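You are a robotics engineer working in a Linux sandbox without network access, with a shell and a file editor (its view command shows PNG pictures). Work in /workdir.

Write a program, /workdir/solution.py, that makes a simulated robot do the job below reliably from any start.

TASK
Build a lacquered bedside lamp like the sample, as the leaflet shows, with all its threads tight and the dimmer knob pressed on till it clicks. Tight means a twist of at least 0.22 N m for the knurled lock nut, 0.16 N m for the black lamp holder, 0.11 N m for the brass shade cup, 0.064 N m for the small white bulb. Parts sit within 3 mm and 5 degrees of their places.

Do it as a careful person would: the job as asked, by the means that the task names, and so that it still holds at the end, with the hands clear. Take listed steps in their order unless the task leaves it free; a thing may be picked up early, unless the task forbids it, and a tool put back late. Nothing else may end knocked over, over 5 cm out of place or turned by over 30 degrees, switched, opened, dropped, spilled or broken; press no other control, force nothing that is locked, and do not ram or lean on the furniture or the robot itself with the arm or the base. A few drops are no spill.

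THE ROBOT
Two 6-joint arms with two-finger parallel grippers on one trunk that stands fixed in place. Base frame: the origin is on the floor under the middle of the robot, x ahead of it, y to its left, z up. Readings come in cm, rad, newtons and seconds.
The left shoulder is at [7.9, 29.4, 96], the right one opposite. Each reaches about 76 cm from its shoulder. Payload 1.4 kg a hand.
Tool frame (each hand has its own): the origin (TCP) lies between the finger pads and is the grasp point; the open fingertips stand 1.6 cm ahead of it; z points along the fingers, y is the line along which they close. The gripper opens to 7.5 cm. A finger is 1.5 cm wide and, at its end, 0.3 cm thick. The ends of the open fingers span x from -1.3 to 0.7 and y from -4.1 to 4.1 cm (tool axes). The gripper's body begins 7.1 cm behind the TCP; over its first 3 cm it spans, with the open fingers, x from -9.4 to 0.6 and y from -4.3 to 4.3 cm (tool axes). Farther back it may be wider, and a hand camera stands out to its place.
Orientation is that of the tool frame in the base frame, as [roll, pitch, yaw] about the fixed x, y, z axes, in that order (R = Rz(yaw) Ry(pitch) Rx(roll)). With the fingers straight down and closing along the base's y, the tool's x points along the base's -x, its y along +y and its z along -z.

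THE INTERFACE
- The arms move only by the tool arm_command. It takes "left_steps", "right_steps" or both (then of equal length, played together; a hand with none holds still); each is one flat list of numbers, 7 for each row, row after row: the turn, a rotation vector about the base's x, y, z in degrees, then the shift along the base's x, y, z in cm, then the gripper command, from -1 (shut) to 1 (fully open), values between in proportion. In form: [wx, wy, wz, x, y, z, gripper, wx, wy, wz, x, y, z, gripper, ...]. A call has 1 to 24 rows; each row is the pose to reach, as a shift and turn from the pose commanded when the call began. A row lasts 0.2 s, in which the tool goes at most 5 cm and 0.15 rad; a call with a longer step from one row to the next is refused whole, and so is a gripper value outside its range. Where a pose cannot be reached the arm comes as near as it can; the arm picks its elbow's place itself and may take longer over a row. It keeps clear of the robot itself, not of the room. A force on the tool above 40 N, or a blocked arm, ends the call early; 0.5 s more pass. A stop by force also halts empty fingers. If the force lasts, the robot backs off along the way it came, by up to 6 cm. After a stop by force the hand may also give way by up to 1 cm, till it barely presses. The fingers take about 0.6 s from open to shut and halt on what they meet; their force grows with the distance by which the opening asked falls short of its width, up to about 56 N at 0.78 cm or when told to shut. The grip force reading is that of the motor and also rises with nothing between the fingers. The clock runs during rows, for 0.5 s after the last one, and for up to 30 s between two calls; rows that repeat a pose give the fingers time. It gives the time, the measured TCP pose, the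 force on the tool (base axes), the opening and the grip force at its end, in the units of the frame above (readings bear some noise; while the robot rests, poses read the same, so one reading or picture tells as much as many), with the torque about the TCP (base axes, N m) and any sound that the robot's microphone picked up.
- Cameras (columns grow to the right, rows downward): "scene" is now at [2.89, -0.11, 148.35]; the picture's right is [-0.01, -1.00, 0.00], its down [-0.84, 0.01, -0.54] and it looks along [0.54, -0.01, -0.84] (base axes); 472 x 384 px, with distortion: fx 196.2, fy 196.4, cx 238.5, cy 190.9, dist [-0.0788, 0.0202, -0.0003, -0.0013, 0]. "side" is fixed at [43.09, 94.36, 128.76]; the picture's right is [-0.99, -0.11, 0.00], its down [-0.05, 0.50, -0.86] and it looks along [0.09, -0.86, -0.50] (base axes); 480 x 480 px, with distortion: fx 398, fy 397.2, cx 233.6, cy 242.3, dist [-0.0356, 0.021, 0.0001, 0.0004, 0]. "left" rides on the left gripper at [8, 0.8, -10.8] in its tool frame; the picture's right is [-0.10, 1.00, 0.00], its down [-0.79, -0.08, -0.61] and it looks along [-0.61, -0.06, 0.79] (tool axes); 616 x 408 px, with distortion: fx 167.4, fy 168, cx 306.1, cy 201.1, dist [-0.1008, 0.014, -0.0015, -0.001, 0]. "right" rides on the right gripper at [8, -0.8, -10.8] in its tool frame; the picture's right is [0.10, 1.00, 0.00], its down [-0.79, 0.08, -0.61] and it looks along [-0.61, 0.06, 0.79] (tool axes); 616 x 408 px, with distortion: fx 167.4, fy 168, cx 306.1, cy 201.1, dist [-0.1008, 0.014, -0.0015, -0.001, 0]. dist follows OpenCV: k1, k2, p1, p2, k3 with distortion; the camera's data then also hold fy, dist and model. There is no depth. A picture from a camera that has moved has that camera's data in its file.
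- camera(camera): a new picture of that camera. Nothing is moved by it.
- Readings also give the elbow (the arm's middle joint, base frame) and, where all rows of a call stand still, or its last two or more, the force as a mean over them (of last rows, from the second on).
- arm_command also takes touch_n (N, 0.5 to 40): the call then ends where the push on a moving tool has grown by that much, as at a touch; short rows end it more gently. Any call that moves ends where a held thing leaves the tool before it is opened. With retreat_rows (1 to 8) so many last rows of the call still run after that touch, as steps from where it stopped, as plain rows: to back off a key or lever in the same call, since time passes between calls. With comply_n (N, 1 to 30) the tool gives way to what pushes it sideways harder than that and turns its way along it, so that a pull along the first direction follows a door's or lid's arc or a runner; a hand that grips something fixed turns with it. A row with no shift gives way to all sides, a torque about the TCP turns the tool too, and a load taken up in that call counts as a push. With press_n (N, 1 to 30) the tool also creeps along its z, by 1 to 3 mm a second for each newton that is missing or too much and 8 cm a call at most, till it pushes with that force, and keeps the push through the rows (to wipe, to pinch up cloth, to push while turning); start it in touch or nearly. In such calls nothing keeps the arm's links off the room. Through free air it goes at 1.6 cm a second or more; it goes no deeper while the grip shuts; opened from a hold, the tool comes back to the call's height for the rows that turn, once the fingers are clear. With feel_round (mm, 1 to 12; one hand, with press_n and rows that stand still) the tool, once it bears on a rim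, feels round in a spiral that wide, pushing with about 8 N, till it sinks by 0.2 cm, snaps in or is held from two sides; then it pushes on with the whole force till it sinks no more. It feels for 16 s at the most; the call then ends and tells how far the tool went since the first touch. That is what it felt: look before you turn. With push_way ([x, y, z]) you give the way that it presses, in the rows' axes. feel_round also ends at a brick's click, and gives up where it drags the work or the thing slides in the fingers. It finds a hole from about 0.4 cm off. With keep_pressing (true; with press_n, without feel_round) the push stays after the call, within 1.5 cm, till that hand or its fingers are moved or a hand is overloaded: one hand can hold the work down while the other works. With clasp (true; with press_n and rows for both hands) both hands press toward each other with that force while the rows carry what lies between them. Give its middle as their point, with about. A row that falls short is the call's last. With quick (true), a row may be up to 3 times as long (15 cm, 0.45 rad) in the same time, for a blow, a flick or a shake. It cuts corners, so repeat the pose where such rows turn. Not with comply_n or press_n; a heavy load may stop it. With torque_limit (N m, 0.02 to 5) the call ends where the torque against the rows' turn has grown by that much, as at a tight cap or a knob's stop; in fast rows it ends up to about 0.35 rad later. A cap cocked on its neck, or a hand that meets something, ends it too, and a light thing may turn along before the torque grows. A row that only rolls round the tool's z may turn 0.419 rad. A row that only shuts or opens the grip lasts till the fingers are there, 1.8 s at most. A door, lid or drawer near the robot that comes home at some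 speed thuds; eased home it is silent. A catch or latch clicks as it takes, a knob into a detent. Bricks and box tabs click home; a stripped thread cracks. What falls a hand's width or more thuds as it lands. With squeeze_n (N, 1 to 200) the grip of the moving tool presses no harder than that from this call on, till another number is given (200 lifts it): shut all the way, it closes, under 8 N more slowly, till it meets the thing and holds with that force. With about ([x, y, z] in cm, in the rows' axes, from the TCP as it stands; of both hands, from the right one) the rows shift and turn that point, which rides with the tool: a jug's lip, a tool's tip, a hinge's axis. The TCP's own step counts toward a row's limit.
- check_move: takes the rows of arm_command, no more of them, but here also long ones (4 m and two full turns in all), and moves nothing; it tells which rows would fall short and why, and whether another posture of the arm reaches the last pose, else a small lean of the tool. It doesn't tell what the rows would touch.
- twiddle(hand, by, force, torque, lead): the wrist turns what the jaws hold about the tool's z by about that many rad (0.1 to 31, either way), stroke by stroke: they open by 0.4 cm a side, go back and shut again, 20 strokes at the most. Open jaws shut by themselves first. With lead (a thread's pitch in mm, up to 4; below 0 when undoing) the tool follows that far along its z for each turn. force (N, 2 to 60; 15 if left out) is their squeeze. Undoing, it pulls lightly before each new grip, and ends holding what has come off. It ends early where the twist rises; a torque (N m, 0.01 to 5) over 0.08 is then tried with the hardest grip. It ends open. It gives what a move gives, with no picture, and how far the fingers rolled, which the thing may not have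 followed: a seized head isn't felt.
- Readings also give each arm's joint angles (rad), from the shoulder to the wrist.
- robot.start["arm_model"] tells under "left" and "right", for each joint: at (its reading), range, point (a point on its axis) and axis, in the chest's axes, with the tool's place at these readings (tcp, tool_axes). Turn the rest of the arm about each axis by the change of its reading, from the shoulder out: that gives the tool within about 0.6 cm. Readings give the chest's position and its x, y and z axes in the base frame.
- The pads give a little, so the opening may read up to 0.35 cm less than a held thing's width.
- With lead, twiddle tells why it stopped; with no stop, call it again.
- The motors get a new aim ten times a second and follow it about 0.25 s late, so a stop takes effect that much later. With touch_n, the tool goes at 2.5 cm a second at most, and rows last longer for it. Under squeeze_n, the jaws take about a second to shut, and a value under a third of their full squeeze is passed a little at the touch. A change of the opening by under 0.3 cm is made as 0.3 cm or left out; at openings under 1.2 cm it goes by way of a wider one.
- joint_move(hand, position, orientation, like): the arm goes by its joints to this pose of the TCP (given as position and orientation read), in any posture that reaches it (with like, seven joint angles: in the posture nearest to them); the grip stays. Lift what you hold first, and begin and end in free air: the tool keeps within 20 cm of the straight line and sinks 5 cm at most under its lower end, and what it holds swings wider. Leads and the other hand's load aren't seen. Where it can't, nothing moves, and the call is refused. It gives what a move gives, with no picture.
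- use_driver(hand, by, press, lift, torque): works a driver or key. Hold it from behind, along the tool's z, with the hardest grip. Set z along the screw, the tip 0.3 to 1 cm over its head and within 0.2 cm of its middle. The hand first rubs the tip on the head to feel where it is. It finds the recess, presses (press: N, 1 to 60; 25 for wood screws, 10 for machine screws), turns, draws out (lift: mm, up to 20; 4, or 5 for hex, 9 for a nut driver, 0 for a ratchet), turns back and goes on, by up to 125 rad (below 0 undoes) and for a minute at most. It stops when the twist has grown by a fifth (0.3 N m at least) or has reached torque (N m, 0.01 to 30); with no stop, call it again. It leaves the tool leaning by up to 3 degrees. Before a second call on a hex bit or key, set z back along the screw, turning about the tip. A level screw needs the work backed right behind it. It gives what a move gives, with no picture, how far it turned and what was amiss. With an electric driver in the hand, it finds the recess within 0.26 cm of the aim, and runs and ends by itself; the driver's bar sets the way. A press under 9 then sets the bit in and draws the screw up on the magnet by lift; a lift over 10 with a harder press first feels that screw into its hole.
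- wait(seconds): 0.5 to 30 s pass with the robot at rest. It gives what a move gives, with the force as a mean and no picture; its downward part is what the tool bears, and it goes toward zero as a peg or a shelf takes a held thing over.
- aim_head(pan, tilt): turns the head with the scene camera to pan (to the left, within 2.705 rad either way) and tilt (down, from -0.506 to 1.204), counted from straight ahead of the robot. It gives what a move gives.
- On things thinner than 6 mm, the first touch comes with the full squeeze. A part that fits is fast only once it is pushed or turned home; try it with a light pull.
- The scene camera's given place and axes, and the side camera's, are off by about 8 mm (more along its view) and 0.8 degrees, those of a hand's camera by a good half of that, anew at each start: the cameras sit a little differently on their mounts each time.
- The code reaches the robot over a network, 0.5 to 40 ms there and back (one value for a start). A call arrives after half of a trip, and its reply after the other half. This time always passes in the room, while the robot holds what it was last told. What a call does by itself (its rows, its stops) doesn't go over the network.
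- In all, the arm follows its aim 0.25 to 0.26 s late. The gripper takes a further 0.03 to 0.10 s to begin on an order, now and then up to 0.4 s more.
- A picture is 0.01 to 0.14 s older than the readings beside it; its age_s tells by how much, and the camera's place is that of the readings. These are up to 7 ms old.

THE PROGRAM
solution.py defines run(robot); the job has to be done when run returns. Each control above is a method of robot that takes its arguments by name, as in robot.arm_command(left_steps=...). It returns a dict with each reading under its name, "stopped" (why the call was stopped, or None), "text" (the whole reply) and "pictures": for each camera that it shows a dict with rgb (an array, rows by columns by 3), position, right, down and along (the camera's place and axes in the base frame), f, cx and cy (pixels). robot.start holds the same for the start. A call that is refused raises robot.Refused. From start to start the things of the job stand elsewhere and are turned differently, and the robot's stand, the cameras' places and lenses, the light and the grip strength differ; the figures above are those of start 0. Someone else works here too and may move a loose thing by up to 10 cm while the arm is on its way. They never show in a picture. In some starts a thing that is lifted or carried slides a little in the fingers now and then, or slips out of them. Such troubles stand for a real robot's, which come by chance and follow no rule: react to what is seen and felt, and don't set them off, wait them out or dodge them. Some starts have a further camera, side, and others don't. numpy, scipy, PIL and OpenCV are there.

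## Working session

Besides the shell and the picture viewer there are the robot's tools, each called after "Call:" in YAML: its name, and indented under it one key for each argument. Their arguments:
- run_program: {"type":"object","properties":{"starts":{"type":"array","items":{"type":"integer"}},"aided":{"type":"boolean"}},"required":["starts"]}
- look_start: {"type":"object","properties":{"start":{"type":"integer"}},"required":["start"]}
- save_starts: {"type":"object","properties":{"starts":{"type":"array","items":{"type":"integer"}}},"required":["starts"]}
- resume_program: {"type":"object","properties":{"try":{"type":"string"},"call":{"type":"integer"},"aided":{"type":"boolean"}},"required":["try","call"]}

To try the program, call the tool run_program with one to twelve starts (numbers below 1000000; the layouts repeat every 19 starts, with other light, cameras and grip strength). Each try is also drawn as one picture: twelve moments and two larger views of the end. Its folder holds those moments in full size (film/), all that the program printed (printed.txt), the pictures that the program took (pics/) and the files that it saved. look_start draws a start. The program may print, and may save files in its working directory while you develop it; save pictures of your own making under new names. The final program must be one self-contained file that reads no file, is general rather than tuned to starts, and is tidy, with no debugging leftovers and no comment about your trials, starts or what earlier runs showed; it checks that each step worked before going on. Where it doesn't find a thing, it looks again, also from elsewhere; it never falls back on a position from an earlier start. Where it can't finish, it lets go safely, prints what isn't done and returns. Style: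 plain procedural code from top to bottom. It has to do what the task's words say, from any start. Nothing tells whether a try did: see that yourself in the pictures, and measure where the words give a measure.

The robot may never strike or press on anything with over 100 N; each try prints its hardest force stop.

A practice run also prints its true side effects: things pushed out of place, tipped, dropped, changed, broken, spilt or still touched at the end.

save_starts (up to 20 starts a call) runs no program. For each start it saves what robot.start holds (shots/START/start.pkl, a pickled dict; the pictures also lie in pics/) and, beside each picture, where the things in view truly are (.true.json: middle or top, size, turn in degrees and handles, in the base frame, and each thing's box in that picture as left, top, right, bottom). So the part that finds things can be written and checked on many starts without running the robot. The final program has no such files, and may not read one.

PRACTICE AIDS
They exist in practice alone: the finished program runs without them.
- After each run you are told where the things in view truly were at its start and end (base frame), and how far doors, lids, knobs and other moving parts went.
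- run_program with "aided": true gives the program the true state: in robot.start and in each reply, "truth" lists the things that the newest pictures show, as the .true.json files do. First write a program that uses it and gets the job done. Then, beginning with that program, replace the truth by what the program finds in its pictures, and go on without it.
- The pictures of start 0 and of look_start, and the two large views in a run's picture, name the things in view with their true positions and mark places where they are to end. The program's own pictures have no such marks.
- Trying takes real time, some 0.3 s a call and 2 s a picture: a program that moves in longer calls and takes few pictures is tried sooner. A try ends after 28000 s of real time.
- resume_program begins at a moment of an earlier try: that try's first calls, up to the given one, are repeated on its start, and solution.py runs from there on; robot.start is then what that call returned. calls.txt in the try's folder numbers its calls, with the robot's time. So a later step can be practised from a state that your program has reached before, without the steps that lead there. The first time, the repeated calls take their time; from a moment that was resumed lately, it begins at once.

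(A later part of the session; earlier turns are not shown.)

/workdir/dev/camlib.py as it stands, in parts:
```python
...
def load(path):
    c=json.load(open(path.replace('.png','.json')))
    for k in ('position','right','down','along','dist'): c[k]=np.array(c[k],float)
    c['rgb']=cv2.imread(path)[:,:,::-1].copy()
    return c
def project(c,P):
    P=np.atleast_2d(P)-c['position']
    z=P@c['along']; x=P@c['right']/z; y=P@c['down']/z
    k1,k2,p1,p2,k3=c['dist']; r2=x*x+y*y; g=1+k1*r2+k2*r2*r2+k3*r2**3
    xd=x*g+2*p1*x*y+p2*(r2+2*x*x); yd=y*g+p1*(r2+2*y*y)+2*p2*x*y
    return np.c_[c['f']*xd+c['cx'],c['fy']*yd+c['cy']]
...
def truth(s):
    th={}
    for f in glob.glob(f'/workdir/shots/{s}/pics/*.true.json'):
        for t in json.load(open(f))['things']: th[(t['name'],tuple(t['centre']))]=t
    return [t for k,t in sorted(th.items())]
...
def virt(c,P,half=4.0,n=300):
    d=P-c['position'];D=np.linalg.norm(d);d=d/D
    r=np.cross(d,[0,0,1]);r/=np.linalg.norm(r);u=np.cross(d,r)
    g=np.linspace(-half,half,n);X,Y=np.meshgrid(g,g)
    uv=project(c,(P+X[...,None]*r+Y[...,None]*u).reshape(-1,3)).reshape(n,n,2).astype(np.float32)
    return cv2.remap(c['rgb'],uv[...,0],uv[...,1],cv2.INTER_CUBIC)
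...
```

View /workdir/v/m.png

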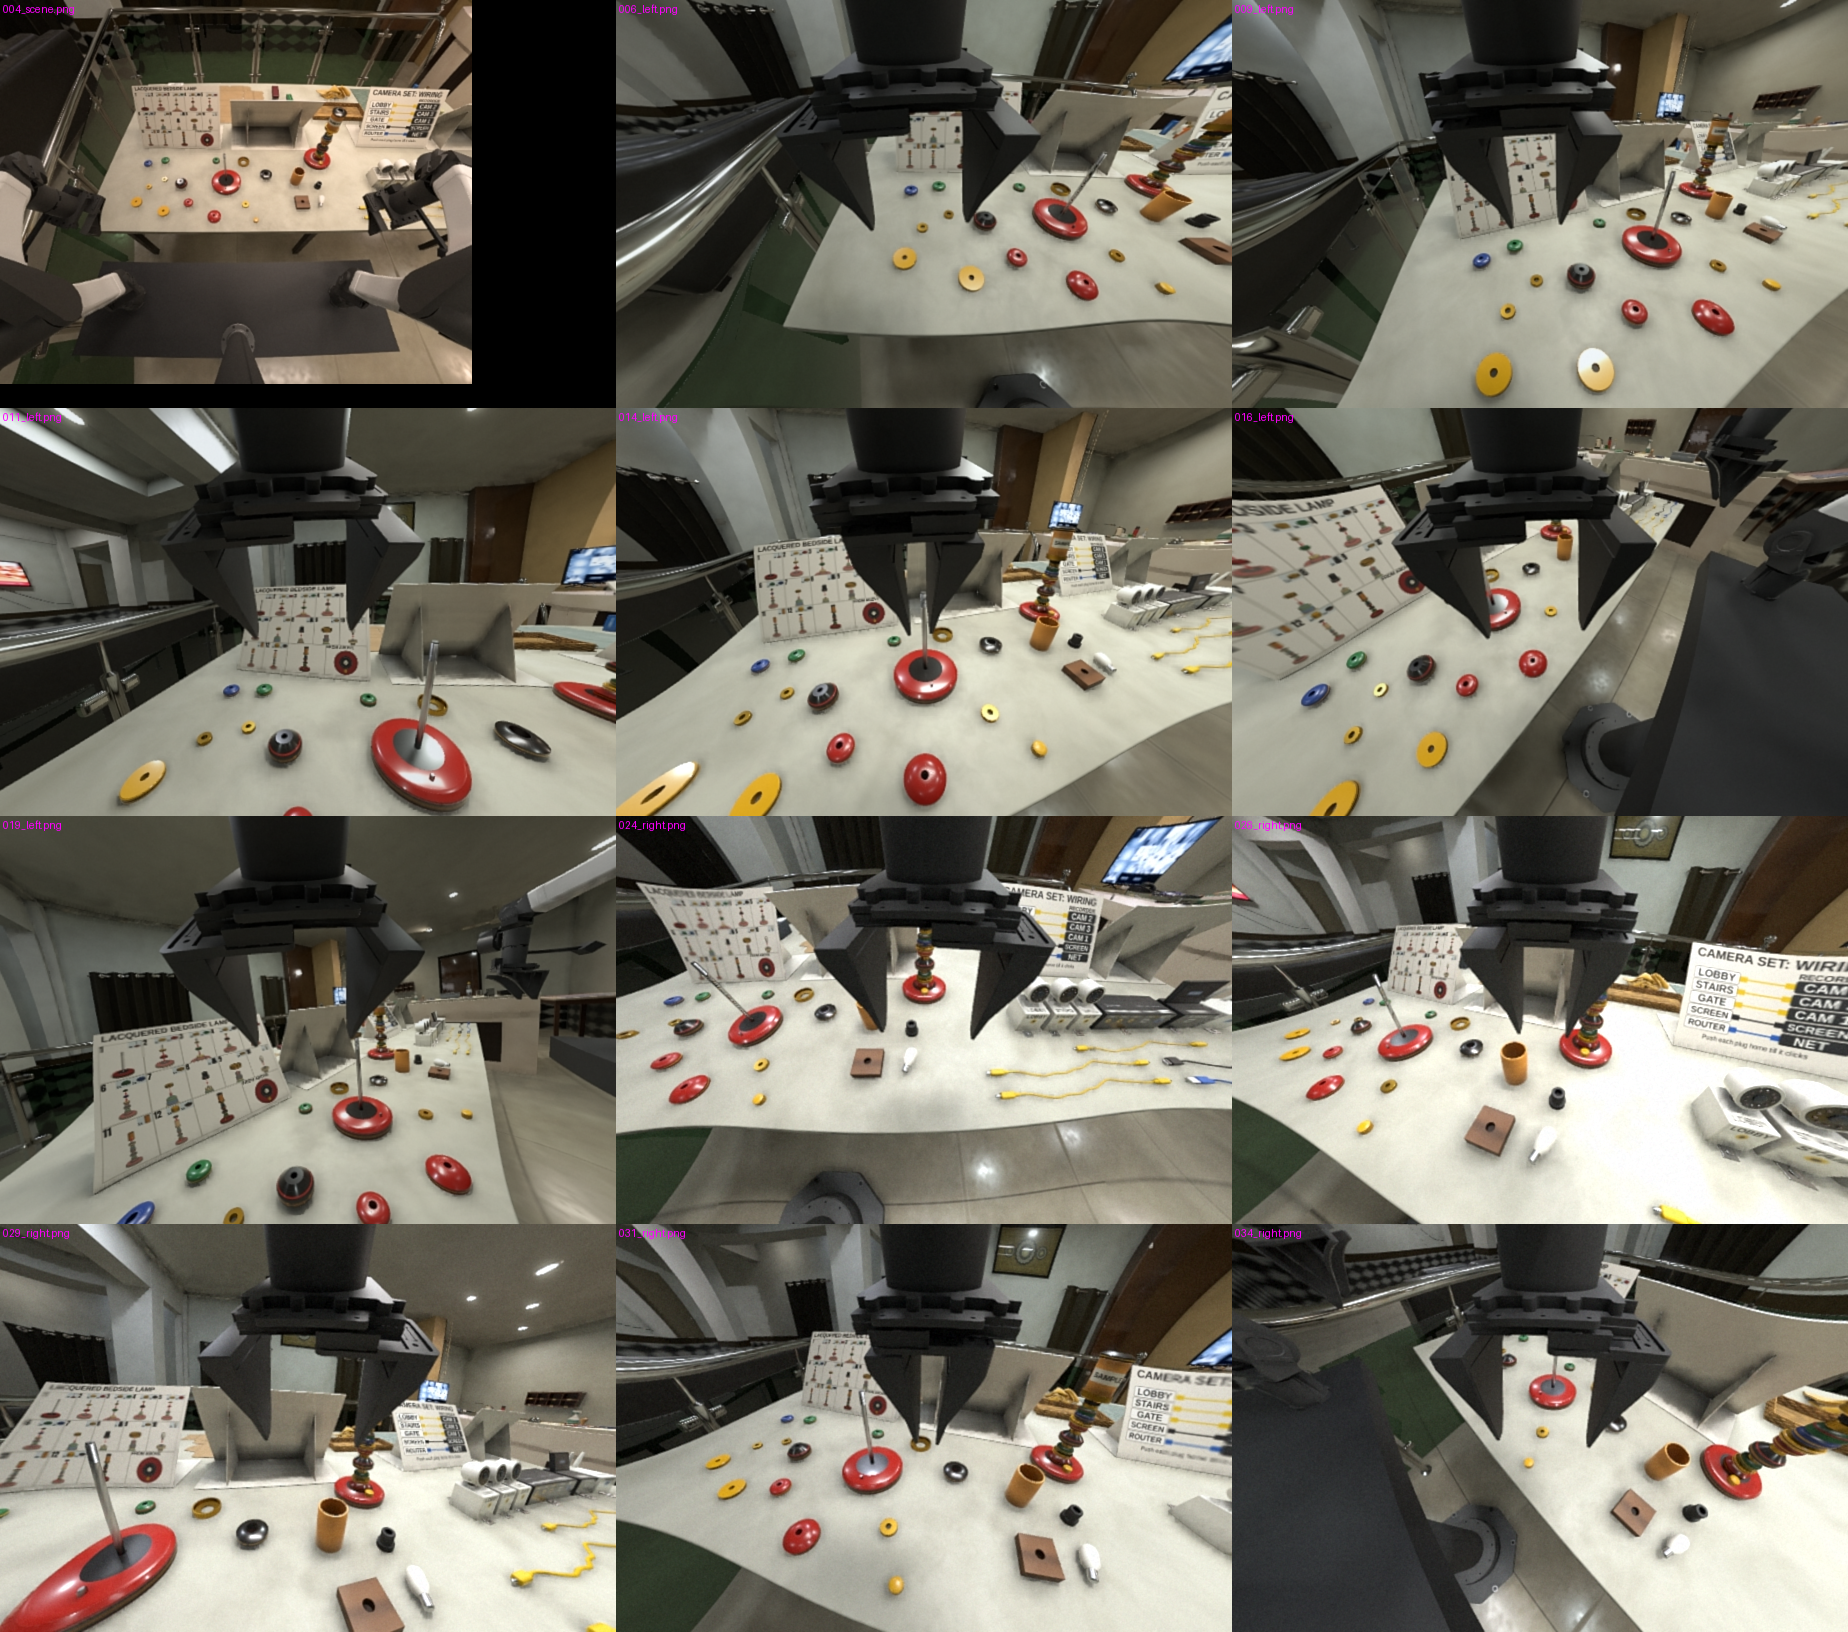

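Call:
run_program:
  starts: [1,2,3,4,5,6,7,8,9,10,11,12]

```text
start 1: the program ran to its end; ended at 52 s after 31 calls; force stops 0; side effects: none; picture: runs/009_start1/film.png
truly, at the start (base frame, cm): red cone middle [60.2, 29.3, 74.9], turned -102.0 degrees; yellow disc middle [40.3, 17.1, 74.4], turned -115.0 degrees; green bead middle [50.3, 37.8, 74.9], turned 98.0 degrees; brass spacer middle [53.0, 47.3, 74.4], turned -73.0 degrees; black vase middle [70.7, -0.1, 75.6], turned -12.0 degrees; brass spacer middle [67.1, 20.6, 74.4], turned 26.0 degrees; red bead middle [47.7, 11.1, 74.9], turned 171.0 degrees; yellow disc middle [64.3, 40.4, 74.4], turned 124.0 degrees; blue bead middle [47.9, 19.5, 74.9], turned 123.0 degrees; green neck middle [35.8, -18.5, 74.7], turned -61.0 degrees; amber lamp shade middle [46.1, -20.9, 77.9], turned 27.0 degrees; black shade crown middle [54.8, -17.2, 75.0], turned 103.0 degrees; knurled lock nut middle [47.9, -10.7, 74.4], turned 151.0 degrees; black lamp holder middle [64.0, -11.3, 75.7], turned -92.0 degrees; brass shade cup middle [51.4, -47.8, 74.7], turned 65.0 degrees; small white bulb middle [52.5, -37.0, 75.3], turned -117.0 degrees
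truly, at the end (base frame, cm): red cone middle [60.2, 29.3, 74.9], turned -102.0 degrees; yellow disc middle [40.3, 17.1, 74.4], turned -115.0 degrees; green bead middle [50.3, 37.8, 74.9], turned 98.0 degrees; brass spacer middle [53.0, 47.3, 74.4], turned -73.0 degrees; black vase middle [70.7, -0.1, 75.6], turned -12.0 degrees; brass spacer middle [67.1, 20.6, 74.4], turned 26.0 degrees; red bead middle [47.7, 11.1, 74.9], turned 171.0 degrees; yellow disc middle [64.3, 40.4, 74.4], turned 124.0 degrees; blue bead middle [47.9, 19.5, 74.9], turned 123.0 degrees; green neck middle [35.8, -18.5, 74.7], turned -61.0 degrees; amber lamp shade middle [46.1, -20.9, 77.9], turned 27.0 degrees; black shade crown middle [54.8, -17.2, 75.0], turned 103.0 degrees; knurled lock nut middle [47.9, -10.7, 74.4], turned 151.0 degrees; black lamp holder middle [64.0, -11.3, 75.7], turned -92.0 degrees; brass shade cup middle [51.4, -47.8, 74.7], turned 65.0 degrees; small white bulb middle [52.5, -37.0, 75.3], turned -117.0 degrees

start 2: the program ran to its end; ended at 51 s after 31 calls; force stops 0; side effects: none; picture: runs/009_start2/film.png
truly, at the start (base frame, cm): red cone middle [34.8, 1.8, 74.9], turned 88.0 degrees; yellow disc middle [34.5, 37.1, 74.4], turned 24.0 degrees; green bead middle [35.6, 17.1, 74.9], turned 88.0 degrees; brass spacer middle [41.8, 34.4, 74.4], turned -40.0 degrees; black vase middle [45.2, 26.0, 75.6], turned 72.0 degrees; brass spacer middle [61.7, 15.9, 74.4], turned -135.0 degrees; red bead middle [61.1, 9.6, 74.9], turned 167.0 degrees; yellow disc middle [41.7, 45.7, 74.4], turned -113.0 degrees; blue bead middle [53.1, 24.0, 74.9], turned 150.0 degrees; green neck middle [45.0, -45.2, 74.7], turned -171.0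 degrees; amber lamp shade middle [53.7, -29.9, 77.9], turned -12.0 degrees; black shade crown middle [35.7, -15.4, 75.0], turned 176.0 degrees; knurled lock nut middle [37.8, -5.1, 74.4], turned -130.0 degrees; black lamp holder middle [48.6, 14.0, 75.7], turned 2.0 degrees; brass shade cup middle [51.1, -17.4, 74.7], turned 172.0 degrees; small white bulb middle [35.9, -24.9, 75.3], turned 99.0 degrees
truly, at the end (base frame, cm): red cone middle [34.8, 1.8, 74.9], turned 88.0 degrees; yellow disc middle [34.5, 37.1, 74.4], turned 24.0 degrees; green bead middle [35.6, 17.1, 74.9], turned 88.0 degrees; brass spacer middle [41.8, 34.4, 74.4], turned -40.0 degrees; black vase middle [45.2, 26.0, 75.6], turned 72.0 degrees; brass spacer middle [61.7, 15.9, 74.4], turned -135.0 degrees; red bead middle [61.1, 9.6, 74.9], turned 167.0 degrees; yellow disc middle [41.7, 45.7, 74.4], turned -113.0 degrees; blue bead middle [53.1, 24.0, 74.9], turned 150.0 degrees; green neck middle [45.0, -45.2, 74.7], turned -171.0 degrees; amber lamp shade middle [53.7, -29.9, 77.9], turned -12.0 degrees; black shade crown middle [35.7, -15.4, 75.0], turned 176.0 degrees; knurled lock nut middle [37.8, -5.1, 74.4], turned -130.0 degrees; black lamp holder middle [48.6, 14.0, 75.7], turned 2.0 degrees; brass shade cup middle [51.1, -17.4, 74.7], turned 172.0 degrees; small white bulb middle [35.9, -24.9, 75.3], turned 99.0 degrees

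start 3: the program ran to its end; ended at 54 s after 31 calls; force stops 0; side effects: none; picture: runs/009_start3/film.png
truly, at the start (base frame, cm): red cone middle [35.3, -9.8, 74.9], turned 69.0 degrees; yellow disc middle [50.2, 38.7, 74.4], turned 113.0 degrees; green bead middle [43.0, 30.1, 74.9], turned 33.0 degrees; brass spacer middle [39.1, 15.6, 74.4], turned 180.0 degrees; black vase middle [34.4, 3.5, 75.6], turned -111.0 degrees; brass spacer middle [37.4, 10.9, 74.4], turned 76.0 degrees; red bead middle [61.1, 47.6, 74.9], turned 88.0 degrees; yellow disc middle [51.6, 22.3, 74.4], turned -150.0 degrees; blue bead middle [34.7, 39.0, 74.9], turned -107.0 degrees; green neck middle [62.9, -31.3, 74.7], turned 114.0 degrees; amber lamp shade middle [54.8, -29.4, 77.9], turned -79.0 degrees; black shade crown middle [49.3, 12.4, 75.0], turned -82.0 degrees; knurled lock nut middle [29.2, -20.7, 74.4], turned -18.0 degrees; black lamp holder middle [46.3, -33.6, 75.7], turned 156.0 degrees; brass shade cup middle [36.5, -18.5, 74.7], turned 92.0 degrees; small white bulb middle [48.8, -11.7, 75.3], turned -31.0 degrees
truly, at the end (base frame, cm): red cone middle [35.3, -9.8, 74.9], turned 69.0 degrees; yellow disc middle [50.2, 38.7, 74.4], turned 113.0 degrees; green bead middle [43.0, 30.1, 74.9], turned 33.0 degrees; brass spacer middle [39.1, 15.6, 74.4], turned 180.0 degrees; black vase middle [34.4, 3.5, 75.6], turned -111.0 degrees; brass spacer middle [37.4, 10.9, 74.4], turned 76.0 degrees; red bead middle [61.1, 47.6, 74.9], turned 88.0 degrees; yellow disc middle [51.6, 22.3, 74.4], turned -150.0 degrees; blue bead middle [34.7, 39.0, 74.9], turned -107.0 degrees; green neck middle [62.9, -31.3, 74.7], turned 114.0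 degrees; amber lamp shade middle [54.8, -29.4, 77.9], turned -79.0 degrees; black shade crown middle [49.3, 12.4, 75.0], turned -82.0 degrees; knurled lock nut middle [29.2, -20.7, 74.4], turned -18.0 degrees; black lamp holder middle [46.3, -33.6, 75.7], turned 156.0 degrees; brass shade cup middle [36.5, -18.5, 74.7], turned 92.0 degrees; small white bulb middle [48.8, -11.7, 75.3], turned -31.0 degrees

start 4: the program ran to its end; ended at 51 s after 31 calls; force stops 0; side effects: none; picture: runs/009_start4/film.png
truly, at the start (base frame, cm): red cone middle [56.4, 43.4, 74.9], turned -123.0 degrees; yellow disc middle [38.4, 33.9, 74.4], turned 96.0 degrees; green bead middle [47.8, 32.3, 74.9], turned -130.0 degrees; brass spacer middle [39.0, 15.0, 74.4], turned 155.0 degrees; black vase middle [54.8, 23.6, 75.6], turned 36.0 degrees; brass spacer middle [39.8, 23.2, 74.4], turned -20.0 degrees; red bead middle [40.7, 6.9, 74.9], turned 60.0 degrees; yellow disc middle [55.6, 11.8, 74.4], turned 164.0 degrees; blue bead middle [40.7, 44.1, 74.9], turned 57.0 degrees; green neck middle [69.4, 2.8, 74.7], turned 43.0 degrees; amber lamp shade middle [65.8, -23.7, 77.9], turned 68.0 degrees; black shade crown middle [39.9, -9.8, 75.0], turned 66.0 degrees; knurled lock nut middle [56.7, -31.7, 74.4], turned -175.0 degrees; black lamp holder middle [68.5, -16.0, 75.7], turned -114.0 degrees; brass shade cup middle [39.8, -21.3, 74.7], turned -115.0 degrees; small white bulb middle [49.8, -45.4, 75.3], turned -27.0 degrees
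truly, at the end (base frame, cm): red cone middle [56.4, 43.4, 74.9], turned -123.0 degrees; yellow disc middle [38.4, 33.9, 74.4], turned 96.0 degrees; green bead middle [47.8, 32.3, 74.9], turned -130.0 degrees; brass spacer middle [39.0, 15.0, 74.4], turned 155.0 degrees; black vase middle [54.8, 23.6, 75.6], turned 36.0 degrees; brass spacer middle [39.8, 23.2, 74.4], turned -20.0 degrees; red bead middle [40.7, 6.9, 74.9], turned 60.0 degrees; yellow disc middle [55.6, 11.8, 74.4], turned 164.0 degrees; blue bead middle [40.7, 44.1, 74.9], turned 57.0 degrees; green neck middle [69.4, 2.8, 74.7], turned 43.0 degrees; amber lamp shade middle [65.8, -23.7, 77.9], turned 68.0 degrees; black shade crown middle [39.9, -9.8, 75.0], turned 66.0 degrees; knurled lock nut middle [56.7, -31.7, 74.4], turned -175.0 degrees; black lamp holder middle [68.5, -16.0, 75.7], turned -114.0 degrees; brass shade cup middle [39.8, -21.3, 74.7], turned -115.0 degrees; small white bulb middle [49.8, -45.4, 75.3], turned -27.0 degrees

start 5: the program ran to its end; ended at 54 s after 31 calls; force stops 0; side effects: none; picture: runs/009_start5/film.png
truly, at the start (base frame, cm): red cone middle [62.7, 8.1, 74.9], turned -26.0 degrees; yellow disc middle [44.2, 10.5, 74.4], turned -7.0 degrees; green bead middle [42.7, 2.8, 74.9], turned 124.0 degrees; brass spacer middle [46.9, 34.1, 74.4], turned 74.0 degrees; black vase middle [37.9, 35.2, 75.6], turned -142.0 degrees; brass spacer middle [41.4, 23.2, 74.4], turned -63.0 degrees; red bead middle [59.1, 25.2, 74.9], turned 90.0 degrees; yellow disc middle [58.0, 33.4, 74.4], turned -106.0 degrees; blue bead middle [66.0, 16.5, 74.9], turned 48.0 degrees; green neck middle [36.3, -31.7, 74.7], turned 11.0 degrees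; amber lamp shade middle [60.9, -18.4, 77.9], turned 44.0 degrees; black shade crown middle [41.2, -6.2, 75.0], turned 67.0 degrees; knurled lock nut middle [71.5, -8.8, 74.4], turned 106.0 degrees; black lamp holder middle [67.4, -0.7, 75.7], turned -52.0 degrees; brass shade cup middle [58.2, -29.3, 74.7], turned 172.0 degrees; small white bulb middle [41.6, -22.5, 75.3], turned 152.0 degrees
truly, at the end (base frame, cm): red cone middle [62.7, 8.1, 74.9], turned -26.0 degrees; yellow disc middle [44.2, 10.5, 74.4], turned -7.0 degrees; green bead middle [42.7, 2.8, 74.9], turned 124.0 degrees; brass spacer middle [46.9, 34.1, 74.4], turned 74.0 degrees; black vase middle [37.9, 35.2, 75.6], turned -142.0 degrees; brass spacer middle [41.4, 23.2, 74.4], turned -63.0 degrees; red bead middle [59.1, 25.2, 74.9], turned 90.0 degrees; yellow disc middle [58.0, 33.4, 74.4], turned -106.0 degrees; blue bead middle [66.0, 16.5, 74.9], turned 48.0 degrees; green neck middle [36.3, -31.7, 74.7], turned 11.0 degrees; amber lamp shade middle [60.9, -18.4, 77.9], turned 44.0 degrees; black shade crown middle [41.2, -6.2, 75.0], turned 67.0 degrees; knurled lock nut middle [71.5, -8.8, 74.4], turned 106.0 degrees; black lamp holder middle [67.4, -0.7, 75.7], turned -52.0 degrees; brass shade cup middle [58.2, -29.3, 74.7], turned 172.0 degrees; small white bulb middle [41.6, -22.5, 75.3], turned 152.0 degrees

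start 6: the program ran to its end; ended at 54 s after 31 calls; force stops 0; side effects: none; picture: runs/009_start6/film.png
truly, at the start (base frame, cm): red cone middle [29.6, 8.8, 74.9], turned -36.0 degrees; yellow disc middle [28.3, 29.1, 74.4], turned -65.0 degrees; green bead middle [50.2, 17.5, 74.9], turned -133.0 degrees; brass spacer middle [29.8, 49.8, 74.4], turned 106.0 degrees; black vase middle [41.8, 18.0, 75.6], turned 150.0 degrees; brass spacer middle [47.8, 29.9, 74.4], turned 29.0 degrees; red bead middle [38.6, 34.4, 74.9], turned 18.0 degrees; yellow disc middle [32.5, 21.4, 74.4], turned 94.0 degrees; blue bead middle [54.6, 33.9, 74.9], turned -41.0 degrees; green neck middle [41.5, -10.7, 74.7], turned -98.0 degrees; amber lamp shade middle [30.9, -14.1, 77.9], turned 2.0 degrees; black shade crown middle [60.8, 3.6, 75.0], turned -81.0 degrees; knurled lock nut middle [61.4, -21.0, 74.4], turned 103.0 degrees; black lamp holder middle [28.4, -1.4, 75.7], turned -32.0 degrees; brass shade cup middle [50.4, -28.6, 74.7], turned 99.0 degrees; small white bulb middle [55.6, -8.1, 75.3], turned -126.0 degrees
truly, at the end (base frame, cm): red cone middle [29.6, 8.8, 74.9], turned -36.0 degrees; yellow disc middle [28.3, 29.1, 74.4], turned -65.0 degrees; green bead middle [50.2, 17.5, 74.9], turned -133.0 degrees; brass spacer middle [29.8, 49.8, 74.4], turned 106.0 degrees; black vase middle [41.8, 18.0, 75.6], turned 150.0 degrees; brass spacer middle [47.8, 29.9, 74.4], turned 29.0 degrees; red bead middle [38.6, 34.4, 74.9], turned 18.0 degrees; yellow disc middle [32.5, 21.4, 74.4], turned 94.0 degrees; blue bead middle [54.6, 33.9, 74.9], turned -41.0 degrees; green neck middle [41.5, -10.7, 74.7], turned -98.0 degrees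; amber lamp shade middle [30.9, -14.1, 77.9], turned 2.0 degrees; black shade crown middle [60.8, 3.6, 75.0], turned -81.0 degrees; knurled lock nut middle [61.4, -21.0, 74.4], turned 103.0 degrees; black lamp holder middle [28.4, -1.4, 75.7], turned -32.0 degrees; brass shade cup middle [50.4, -28.6, 74.7], turned 99.0 degrees; small white bulb middle [55.6, -8.1, 75.3], turned -126.0 degrees

start 7: the program ran to its end; ended at 51 s after 31 calls; force stops 0; side effects: none; picture: runs/009_start7/film.png
truly, at the start (base frame, cm): red cone middle [38.2, 4.0, 74.9], turned -169.0 degrees; yellow disc middle [31.7, 27.9, 74.4], turned -86.0 degrees; green bead middle [49.9, 37.4, 74.9], turned -111.0 degrees; brass spacer middle [33.2, 43.6, 74.4], turned -129.0 degrees; black vase middle [42.0, 54.7, 75.6], turned -143.0 degrees; brass spacer middle [65.5, 6.6, 74.4], turned -81.0 degrees; red bead middle [37.5, 14.6, 74.9], turned -144.0 degrees; yellow disc middle [59.9, 19.3, 74.4], turned 12.0 degrees; blue bead middle [58.5, 33.7, 74.9], turned -90.0 degrees; green neck middle [43.8, -8.1, 74.7], turned -2.0 degrees; amber lamp shade middle [35.3, -14.6, 77.9], turned -173.0 degrees; black shade crown middle [43.2, 23.1, 75.0], turned -113.0 degrees; knurled lock nut middle [64.6, -15.6, 74.4], turned 13.0 degrees; black lamp holder middle [61.5, -0.4, 75.7], turned 29.0 degrees; brass shade cup middle [50.8, -16.3, 74.7], turned 155.0 degrees; small white bulb middle [40.1, -20.1, 75.3], turned 80.0 degrees
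truly, at the end (base frame, cm): red cone middle [38.2, 4.0, 74.9], turned -169.0 degrees; yellow disc middle [31.7, 27.9, 74.4], turned -86.0 degrees; green bead middle [49.9, 37.4, 74.9], turned -111.0 degrees; brass spacer middle [33.2, 43.6, 74.4], turned -129.0 degrees; black vase middle [42.0, 54.7, 75.6], turned -143.0 degrees; brass spacer middle [65.5, 6.6, 74.4], turned -81.0 degrees; red bead middle [37.5, 14.6, 74.9], turned -144.0 degrees; yellow disc middle [59.9, 19.3, 74.4], turned 12.0 degrees; blue bead middle [58.5, 33.7, 74.9], turned -90.0 degrees; green neck middle [43.8, -8.1, 74.7], turned -2.0 degrees; amber lamp shade middle [35.3, -14.6, 77.9], turned -173.0 degrees; black shade crown middle [43.2, 23.1, 75.0], turned -113.0 degrees; knurled lock nut middle [64.6, -15.6, 74.4], turned 13.0 degrees; black lamp holder middle [61.5, -0.4, 75.7], turned 29.0 degrees; brass shade cup middle [50.8, -16.3, 74.7], turned 155.0 degrees; small white bulb middle [40.1, -20.1, 75.3], turned 80.0 degrees

start 8: the program ran to its end; ended at 51 s after 31 calls; force stops 0; side effects: none; picture: runs/009_start8/film.png
truly, at the start (base frame, cm): red cone middle [56.8, 44.1, 74.9], turned 167.0 degrees; yellow disc middle [33.2, 11.8, 74.4], turned -131.0 degrees; green bead middle [47.7, -9.1, 74.9], turned -179.0 degrees; brass spacer middle [33.0, 33.0, 74.4], turned 149.0 degrees; black vase middle [40.5, 30.8, 75.6], turned 148.0 degrees; brass spacer middle [36.1, 42.0, 74.4], turned 100.0 degrees; red bead middle [59.4, 29.5, 74.9], turned 71.0 degrees; yellow disc middle [41.9, 20.6, 74.4], turned -123.0 degrees; blue bead middle [45.9, 49.5, 74.9], turned 102.0 degrees; green neck middle [31.7, -3.7, 74.7], turned -60.0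 degrees; amber lamp shade middle [54.7, -27.7, 77.9], turned -143.0 degrees; black shade crown middle [58.4, 13.3, 75.0], turned 10.0 degrees; knurled lock nut middle [36.4, -39.9, 74.4], turned -102.0 degrees; black lamp holder middle [43.2, -29.6, 75.7], turned -109.0 degrees; brass shade cup middle [31.0, -11.8, 74.7], turned -84.0 degrees; small white bulb middle [29.7, -21.1, 75.3], turned -83.0 degrees
truly, at the end (base frame, cm): red cone middle [56.8, 44.1, 74.9], turned 167.0 degrees; yellow disc middle [33.2, 11.8, 74.4], turned -131.0 degrees; green bead middle [47.7, -9.1, 74.9], turned -179.0 degrees; brass spacer middle [33.0, 33.0, 74.4], turned 149.0 degrees; black vase middle [40.5, 30.8, 75.6], turned 148.0 degrees; brass spacer middle [36.1, 42.0, 74.4], turned 100.0 degrees; red bead middle [59.4, 29.5, 74.9], turned 71.0 degrees; yellow disc middle [41.9, 20.6, 74.4], turned -123.0 degrees; blue bead middle [45.9, 49.5, 74.9], turned 102.0 degrees; green neck middle [31.7, -3.7, 74.7], turned -60.0 degrees; amber lamp shade middle [54.7, -27.7, 77.9], turned -143.0 degrees; black shade crown middle [58.4, 13.3, 75.0], turned 10.0 degrees; knurled lock nut middle [36.4, -39.9, 74.4], turned -102.0 degrees; black lamp holder middle [43.2, -29.6, 75.7], turned -109.0 degrees; brass shade cup middle [31.0, -11.8, 74.7], turned -84.0 degrees; small white bulb middle [29.7, -21.1, 75.3], turned -83.0 degrees

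start 9: the program ran to its end; ended at 54 s after 31 calls; force stops 0; side effects: none; picture: runs/009_start9/film.png
truly, at the start (base frame, cm): red cone middle [57.0, 51.7, 74.9], turned 149.0 degrees; yellow disc middle [34.4, 17.4, 74.4], turned -45.0 degrees; green bead middle [36.8, 42.0, 74.9], turned -49.0 degrees; brass spacer middle [38.9, -5.4, 74.4], turned -145.0 degrees; black vase middle [65.1, 6.8, 75.6], turned -126.0 degrees; brass spacer middle [67.1, 14.9, 74.4], turned -86.0 degrees; red bead middle [32.7, 0.7, 74.9], turned 115.0 degrees; yellow disc middle [47.4, 24.6, 74.4], turned -53.0 degrees; blue bead middle [55.5, 37.2, 74.9], turned 95.0 degrees; green neck middle [32.1, -25.9, 74.7], turned 91.0 degrees; amber lamp shade middle [59.3, -28.1, 77.9], turned 54.0 degrees; black shade crown middle [51.4, -8.9, 75.0], turned -115.0 degrees; knurled lock nut middle [47.7, 16.3, 74.4], turned -159.0 degrees; black lamp holder middle [34.4, -11.1, 75.7], turned -127.0 degrees; brass shade cup middle [48.3, -29.7, 74.7], turned 97.0 degrees; small white bulb middle [65.5, -7.8, 75.3], turned 167.0 degrees
truly, at the end (base frame, cm): red cone middle [57.0, 51.7, 74.9], turned 149.0 degrees; yellow disc middle [34.4, 17.4, 74.4], turned -45.0 degrees; green bead middle [36.8, 42.0, 74.9], turned -49.0 degrees; brass spacer middle [38.9, -5.4, 74.4], turned -145.0 degrees; black vase middle [65.1, 6.8, 75.6], turned -126.0 degrees; brass spacer middle [67.1, 14.9, 74.4], turned -86.0 degrees; red bead middle [32.7, 0.7, 74.9], turned 115.0 degrees; yellow disc middle [47.4, 24.6, 74.4], turned -53.0 degrees; blue bead middle [55.5, 37.2, 74.9], turned 95.0 degrees; green neck middle [32.1, -25.9, 74.7], turned 91.0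 degrees; amber lamp shade middle [59.3, -28.1, 77.9], turned 54.0 degrees; black shade crown middle [51.4, -8.9, 75.0], turned -115.0 degrees; knurled lock nut middle [47.7, 16.3, 74.4], turned -159.0 degrees; black lamp holder middle [34.4, -11.1, 75.7], turned -127.0 degrees; brass shade cup middle [48.3, -29.7, 74.7], turned 97.0 degrees; small white bulb middle [65.5, -7.8, 75.3], turned 167.0 degrees

start 10: the program ran to its end; ended at 51 s after 31 calls; force stops 0; side effects: none; picture: runs/009_start10/film.png
truly, at the start (base frame, cm): red cone middle [51.5, 16.4, 74.9], turned -64.0 degrees; yellow disc middle [34.0, 34.1, 74.4], turned -5.0 degrees; green bead middle [35.5, 44.9, 74.9], turned 138.0 degrees; brass spacer middle [32.1, 10.1, 74.4], turned 105.0 degrees; black vase middle [52.9, 46.8, 75.6], turned -146.0 degrees; brass spacer middle [30.8, 21.1, 74.4], turned 137.0 degrees; red bead middle [37.7, 9.3, 74.9], turned 83.0 degrees; yellow disc middle [39.1, 23.1, 74.4], turned 75.0 degrees; blue bead middle [63.9, 36.2, 74.9], turned -95.0 degrees; green neck middle [64.3, -4.0, 74.7], turned 13.0 degrees; amber lamp shade middle [49.4, -21.6, 77.9], turned -26.0 degrees; black shade crown middle [59.0, -18.8, 75.0], turned -66.0 degrees; knurled lock nut middle [39.3, -1.7, 74.4], turned -6.0 degrees; black lamp holder middle [47.5, -41.0, 75.7], turned -40.0 degrees; brass shade cup middle [35.1, -11.5, 74.7], turned 99.0 degrees; small white bulb middle [42.0, -26.6, 75.3], turned 74.0 degrees
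truly, at the end (base frame, cm): red cone middle [51.5, 16.4, 74.9], turned -64.0 degrees; yellow disc middle [34.0, 34.1, 74.4], turned -5.0 degrees; green bead middle [35.5, 44.9, 74.9], turned 138.0 degrees; brass spacer middle [32.1, 10.1, 74.4], turned 105.0 degrees; black vase middle [52.9, 46.8, 75.6], turned -146.0 degrees; brass spacer middle [30.8, 21.1, 74.4], turned 137.0 degrees; red bead middle [37.7, 9.3, 74.9], turned 83.0 degrees; yellow disc middle [39.1, 23.1, 74.4], turned 75.0 degrees; blue bead middle [63.9, 36.2, 74.9], turned -95.0 degrees; green neck middle [64.3, -4.0, 74.7], turned 13.0 degrees; amber lamp shade middle [49.4, -21.6, 77.9], turned -26.0 degrees; black shade crown middle [59.0, -18.8, 75.0], turned -66.0 degrees; knurled lock nut middle [39.3, -1.7, 74.4], turned -6.0 degrees; black lamp holder middle [47.5, -41.0, 75.7], turned -40.0 degrees; brass shade cup middle [35.1, -11.5, 74.7], turned 99.0 degrees; small white bulb middle [42.0, -26.6, 75.3], turned 74.0 degrees

start 11: the program ran to its end; ended at 50 s after 31 calls; force stops 0; side effects: none; picture: runs/009_start11/film.png
truly, at the start (base frame, cm): red cone middle [33.0, 4.5, 74.9], turned 64.0 degrees; yellow disc middle [51.2, 25.5, 74.4], turned 125.0 degrees; green bead middle [42.5, 38.3, 74.9], turned 88.0 degrees; brass spacer middle [31.6, 12.0, 74.4], turned -47.0 degrees; black vase middle [44.1, 47.5, 75.6], turned 141.0 degrees; brass spacer middle [37.6, 11.6, 74.4], turned 171.0 degrees; red bead middle [56.5, 49.7, 74.9], turned 5.0 degrees; yellow disc middle [62.7, 38.6, 74.4], turned -40.0 degrees; blue bead middle [39.8, 27.7, 74.9], turned 61.0 degrees; green neck middle [61.6, 0.0, 74.7], turned -28.0 degrees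; amber lamp shade middle [47.7, -22.0, 77.9], turned -160.0 degrees; black shade crown middle [56.1, -21.2, 75.0], turned -7.0 degrees; knurled lock nut middle [43.8, 16.3, 74.4], turned -160.0 degrees; black lamp holder middle [36.8, -41.8, 75.7], turned 78.0 degrees; brass shade cup middle [44.1, -12.3, 74.7], turned -145.0 degrees; small white bulb middle [34.7, -8.0, 75.3], turned -74.0 degrees
truly, at the end (base frame, cm): red cone middle [33.0, 4.5, 74.9], turned 64.0 degrees; yellow disc middle [51.2, 25.5, 74.4], turned 125.0 degrees; green bead middle [42.5, 38.3, 74.9], turned 88.0 degrees; brass spacer middle [31.6, 12.0, 74.4], turned -47.0 degrees; black vase middle [44.1, 47.5, 75.6], turned 141.0 degrees; brass spacer middle [37.6, 11.6, 74.4], turned 171.0 degrees; red bead middle [56.5, 49.7, 74.9], turned 5.0 degrees; yellow disc middle [62.7, 38.6, 74.4], turned -40.0 degrees; blue bead middle [39.8, 27.7, 74.9], turned 61.0 degrees; green neck middle [61.6, 0.0, 74.7], turned -28.0 degrees; amber lamp shade middle [47.7, -22.0, 77.9], turned -160.0 degrees; black shade crown middle [56.1, -21.2, 75.0], turned -7.0 degrees; knurled lock nut middle [43.8, 16.3, 74.4], turned -160.0 degrees; black lamp holder middle [36.8, -41.8, 75.7], turned 78.0 degrees; brass shade cup middle [44.1, -12.3, 74.7], turned -145.0 degrees; small white bulb middle [34.7, -8.0, 75.3], turned -74.0 degrees

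start 12: the program ran to its end; ended at 53 s after 31 calls; force stops 0; side effects: none; picture: runs/009_start12/film.png
truly, at the start (base frame, cm): red cone middle [50.6, 35.2, 74.9], turned 171.0 degrees; yellow disc middle [43.1, 16.0, 74.4], turned -82.0 degrees; green bead middle [29.9, 40.7, 74.9], turned -47.0 degrees; brass spacer middle [44.1, 39.5, 74.4], turned 152.0 degrees; black vase middle [38.4, 30.0, 75.6], turned -60.0 degrees; brass spacer middle [63.5, 0.9, 74.4], turned 146.0 degrees; red bead middle [55.8, 22.2, 74.9], turned -21.0 degrees; yellow disc middle [35.9, 7.7, 74.4], turned -156.0 degrees; blue bead middle [30.3, 17.3, 74.9], turned 50.0 degrees; green neck middle [63.3, -29.7, 74.7], turned -30.0 degrees; amber lamp shade middle [54.5, -33.3, 77.9], turned -19.0 degrees; black shade crown middle [62.2, -7.6, 75.0], turned -96.0 degrees; knurled lock nut middle [44.3, -45.1, 74.4], turned 8.0 degrees; black lamp holder middle [53.9, 12.6, 75.7], turned -69.0 degrees; brass shade cup middle [28.6, -27.1, 74.7], turned -57.0 degrees; small white bulb middle [50.1, -16.3, 75.3], turned -24.0 degrees
truly, at the end (base frame, cm): red cone middle [50.6, 35.2, 74.9], turned 171.0 degrees; yellow disc middle [43.1, 16.0, 74.4], turned -82.0 degrees; green bead middle [29.9, 40.7, 74.9], turned -47.0 degrees; brass spacer middle [44.1, 39.5, 74.4], turned 152.0 degrees; black vase middle [38.4, 30.0, 75.6], turned -60.0 degrees; brass spacer middle [63.5, 0.9, 74.4], turned 146.0 degrees; red bead middle [55.8, 22.2, 74.9], turned -21.0 degrees; yellow disc middle [35.9, 7.7, 74.4], turned -156.0 degrees; blue bead middle [30.3, 17.3, 74.9], turned 50.0 degrees; green neck middle [63.3, -29.7, 74.7], turned -30.0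 degrees; amber lamp shade middle [54.5, -33.3, 77.9], turned -19.0 degrees; black shade crown middle [62.2, -7.6, 75.0], turned -96.0 degrees; knurled lock nut middle [44.3, -45.1, 74.4], turned 8.0 degrees; black lamp holder middle [53.9, 12.6, 75.7], turned -69.0 degrees; brass shade cup middle [28.6, -27.1, 74.7], turned -57.0 degrees; small white bulb middle [50.1, -16.3, 75.3], turned -24.0 degrees
```

```bash
cd /workdir; ls runs
```

```text
002_start0
003_start0
004_start0
005_start0
006_start0
007_start1
008_start0
009_start1
009_start10
009_start11
009_start12
009_start2
009_start3
009_start4
009_start5
009_start6
009_start7
009_start8
009_start9
```

```bash
cd /workdir; cat > /tmp/a.py <<'E'
import sys; sys.path.insert(0,'dev')
from camlib import *
from PIL import Image
out=[]
for name,P in (('sample',np.array([69.6,-41.1,86.])),('leaf',np.array([82,32,84.]))):
    L=[]
    for f in sorted(glob.glob('runs/00[2-8]_start0/pics/*_left.png')+glob.glob('runs/00[2-8]_start0/pics/*_right.png')):
        c=load(f);d=P-c['position'];D=np.linalg.norm(d)
        if d@c['along']/D>0.55: L.append((D,f,project(c,P)[0].round()))
    L.sort(key=lambda t:t[0]);print(name,[(round(a),b,c) for a,b,c in L[:8]])
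E
python3 /tmp/a.py
```

```text
sample [(28, 'runs/002_start0/pics/021_right.png', array([296., 185.])), (28, 'runs/002_start0/pics/019_right.png', array([300., 145.])), (31, 'runs/004_start0/pics/092_right.png', array([224., 193.])), (33, 'runs/004_start0/pics/128_right.png', array([227., 156.])), (34, 'runs/002_start0/pics/017_right.png', array([307.,  94.])), (36, 'runs/004_start0/pics/108_right.png', array([222., 179.])), (37, 'runs/008_start0/pics/036_right.png', array([146., 112.])), (37, 'runs/004_start0/pics/119_right.png', array([281., 178.]))]
leaf [(30, 'runs/004_start0/pics/048_left.png', array([345., 197.])), (34, 'runs/004_start0/pics/041_left.png', array([254., 174.])), (34, 'runs/002_start0/pics/005_left.png', array([271., 132.])), (35, 'runs/002_start0/pics/012_left.png', array([279., 213.])), (35, 'runs/002_start0/pics/008_left.png', array([377., 119.])), (36, 'runs/002_start0/pics/010_left.png', array([372., 211.])), (37, 'runs/004_start0/pics/062_left.png', array([344., 215.])), (38, 'runs/004_start0/pics/044_left.png', array([305., 275.]))]
```

```bash
cd /workdir; cat > /tmp/a.py <<'E'
import sys; sys.path.insert(0,'dev')
from camlib import *
from PIL import Image
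a=[virt(load(f),np.array([69.6,-41.1,86.]),13,780)[:,230:550] for f in ('runs/002_start0/pics/021_right.png','runs/002_start0/pics/019_right.png','runs/004_start0/pics/092_right.png')]
b=virt(load('runs/002_start0/pics/012_left.png'),np.array([84,30,86.]),24,780)
Image.fromarray(np.hstack(a+[b])).save('v/m.png')
E
python3 /tmp/a.py
```

```text
(no output)
```

View /workdir/v/m.png

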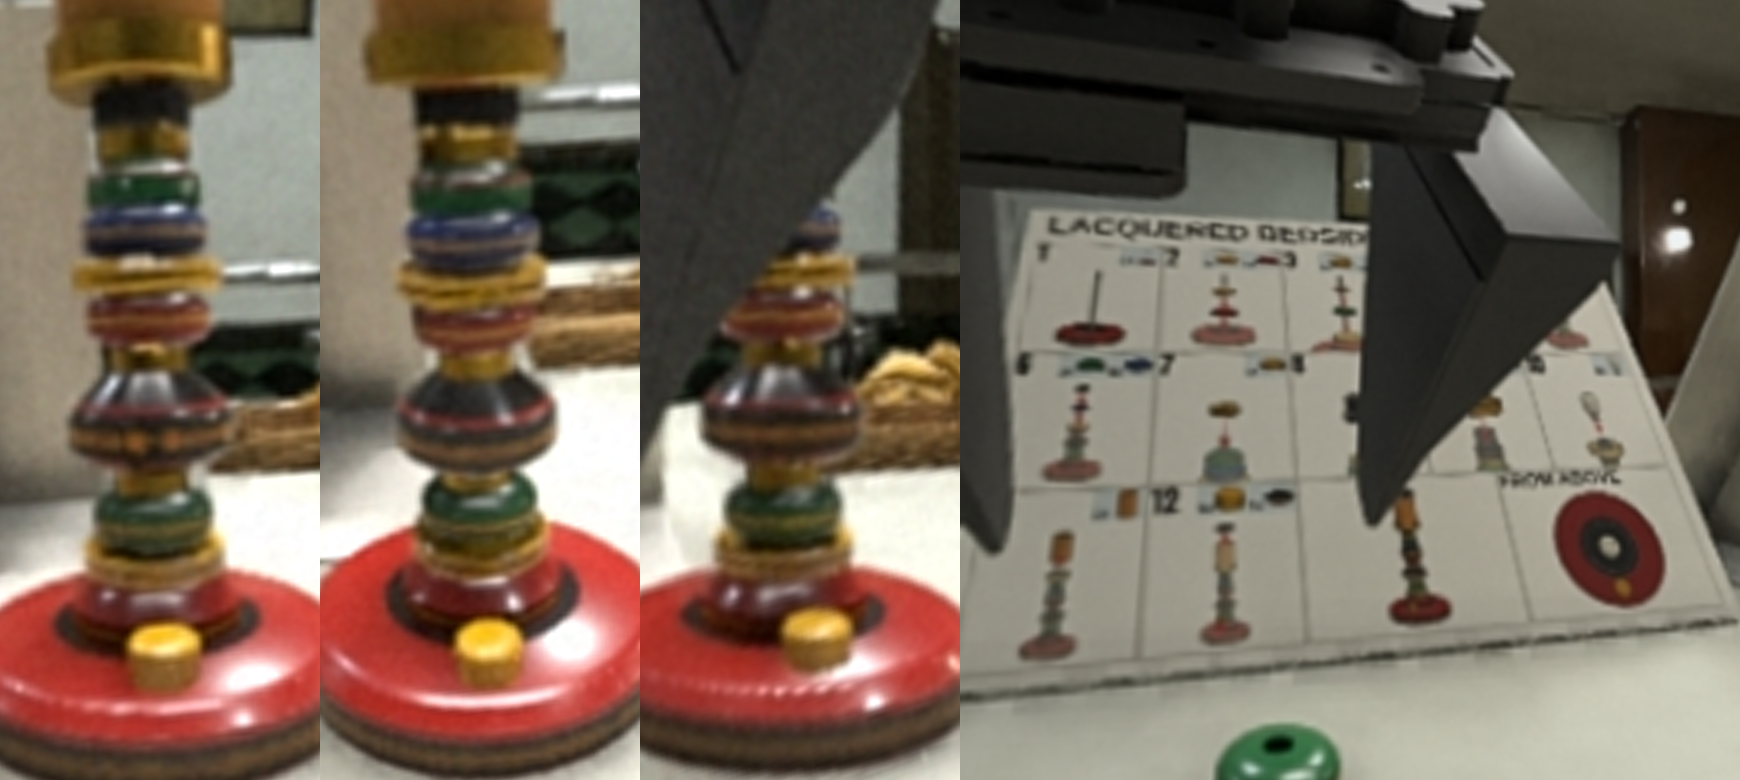

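```bash
cd /workdir
cat > /tmp/a.py <<'E'
import sys; sys.path.insert(0,'dev')
from camlib import *
from PIL import Image
rows=[]
for s in (0,1,3,6,9):
    run=glob.glob(f'runs/00[89]_start{s}')[0];b=[t for t in truth(s) if 'bulb' in t['name']][0];P=np.array(b['centre']);row=[]
    for f in sorted(glob.glob(run+'/pics/*_right.png'))[1:7]+[run+'/pics/004_scene.png']:
        row.append(virt(load(f),P,6,220))
    rows.append(np.hstack(row))
Image.fromarray(np.vstack(rows)).save('v/m.png')
E
python3 /tmp/a.py
```

```text
(no output)
```

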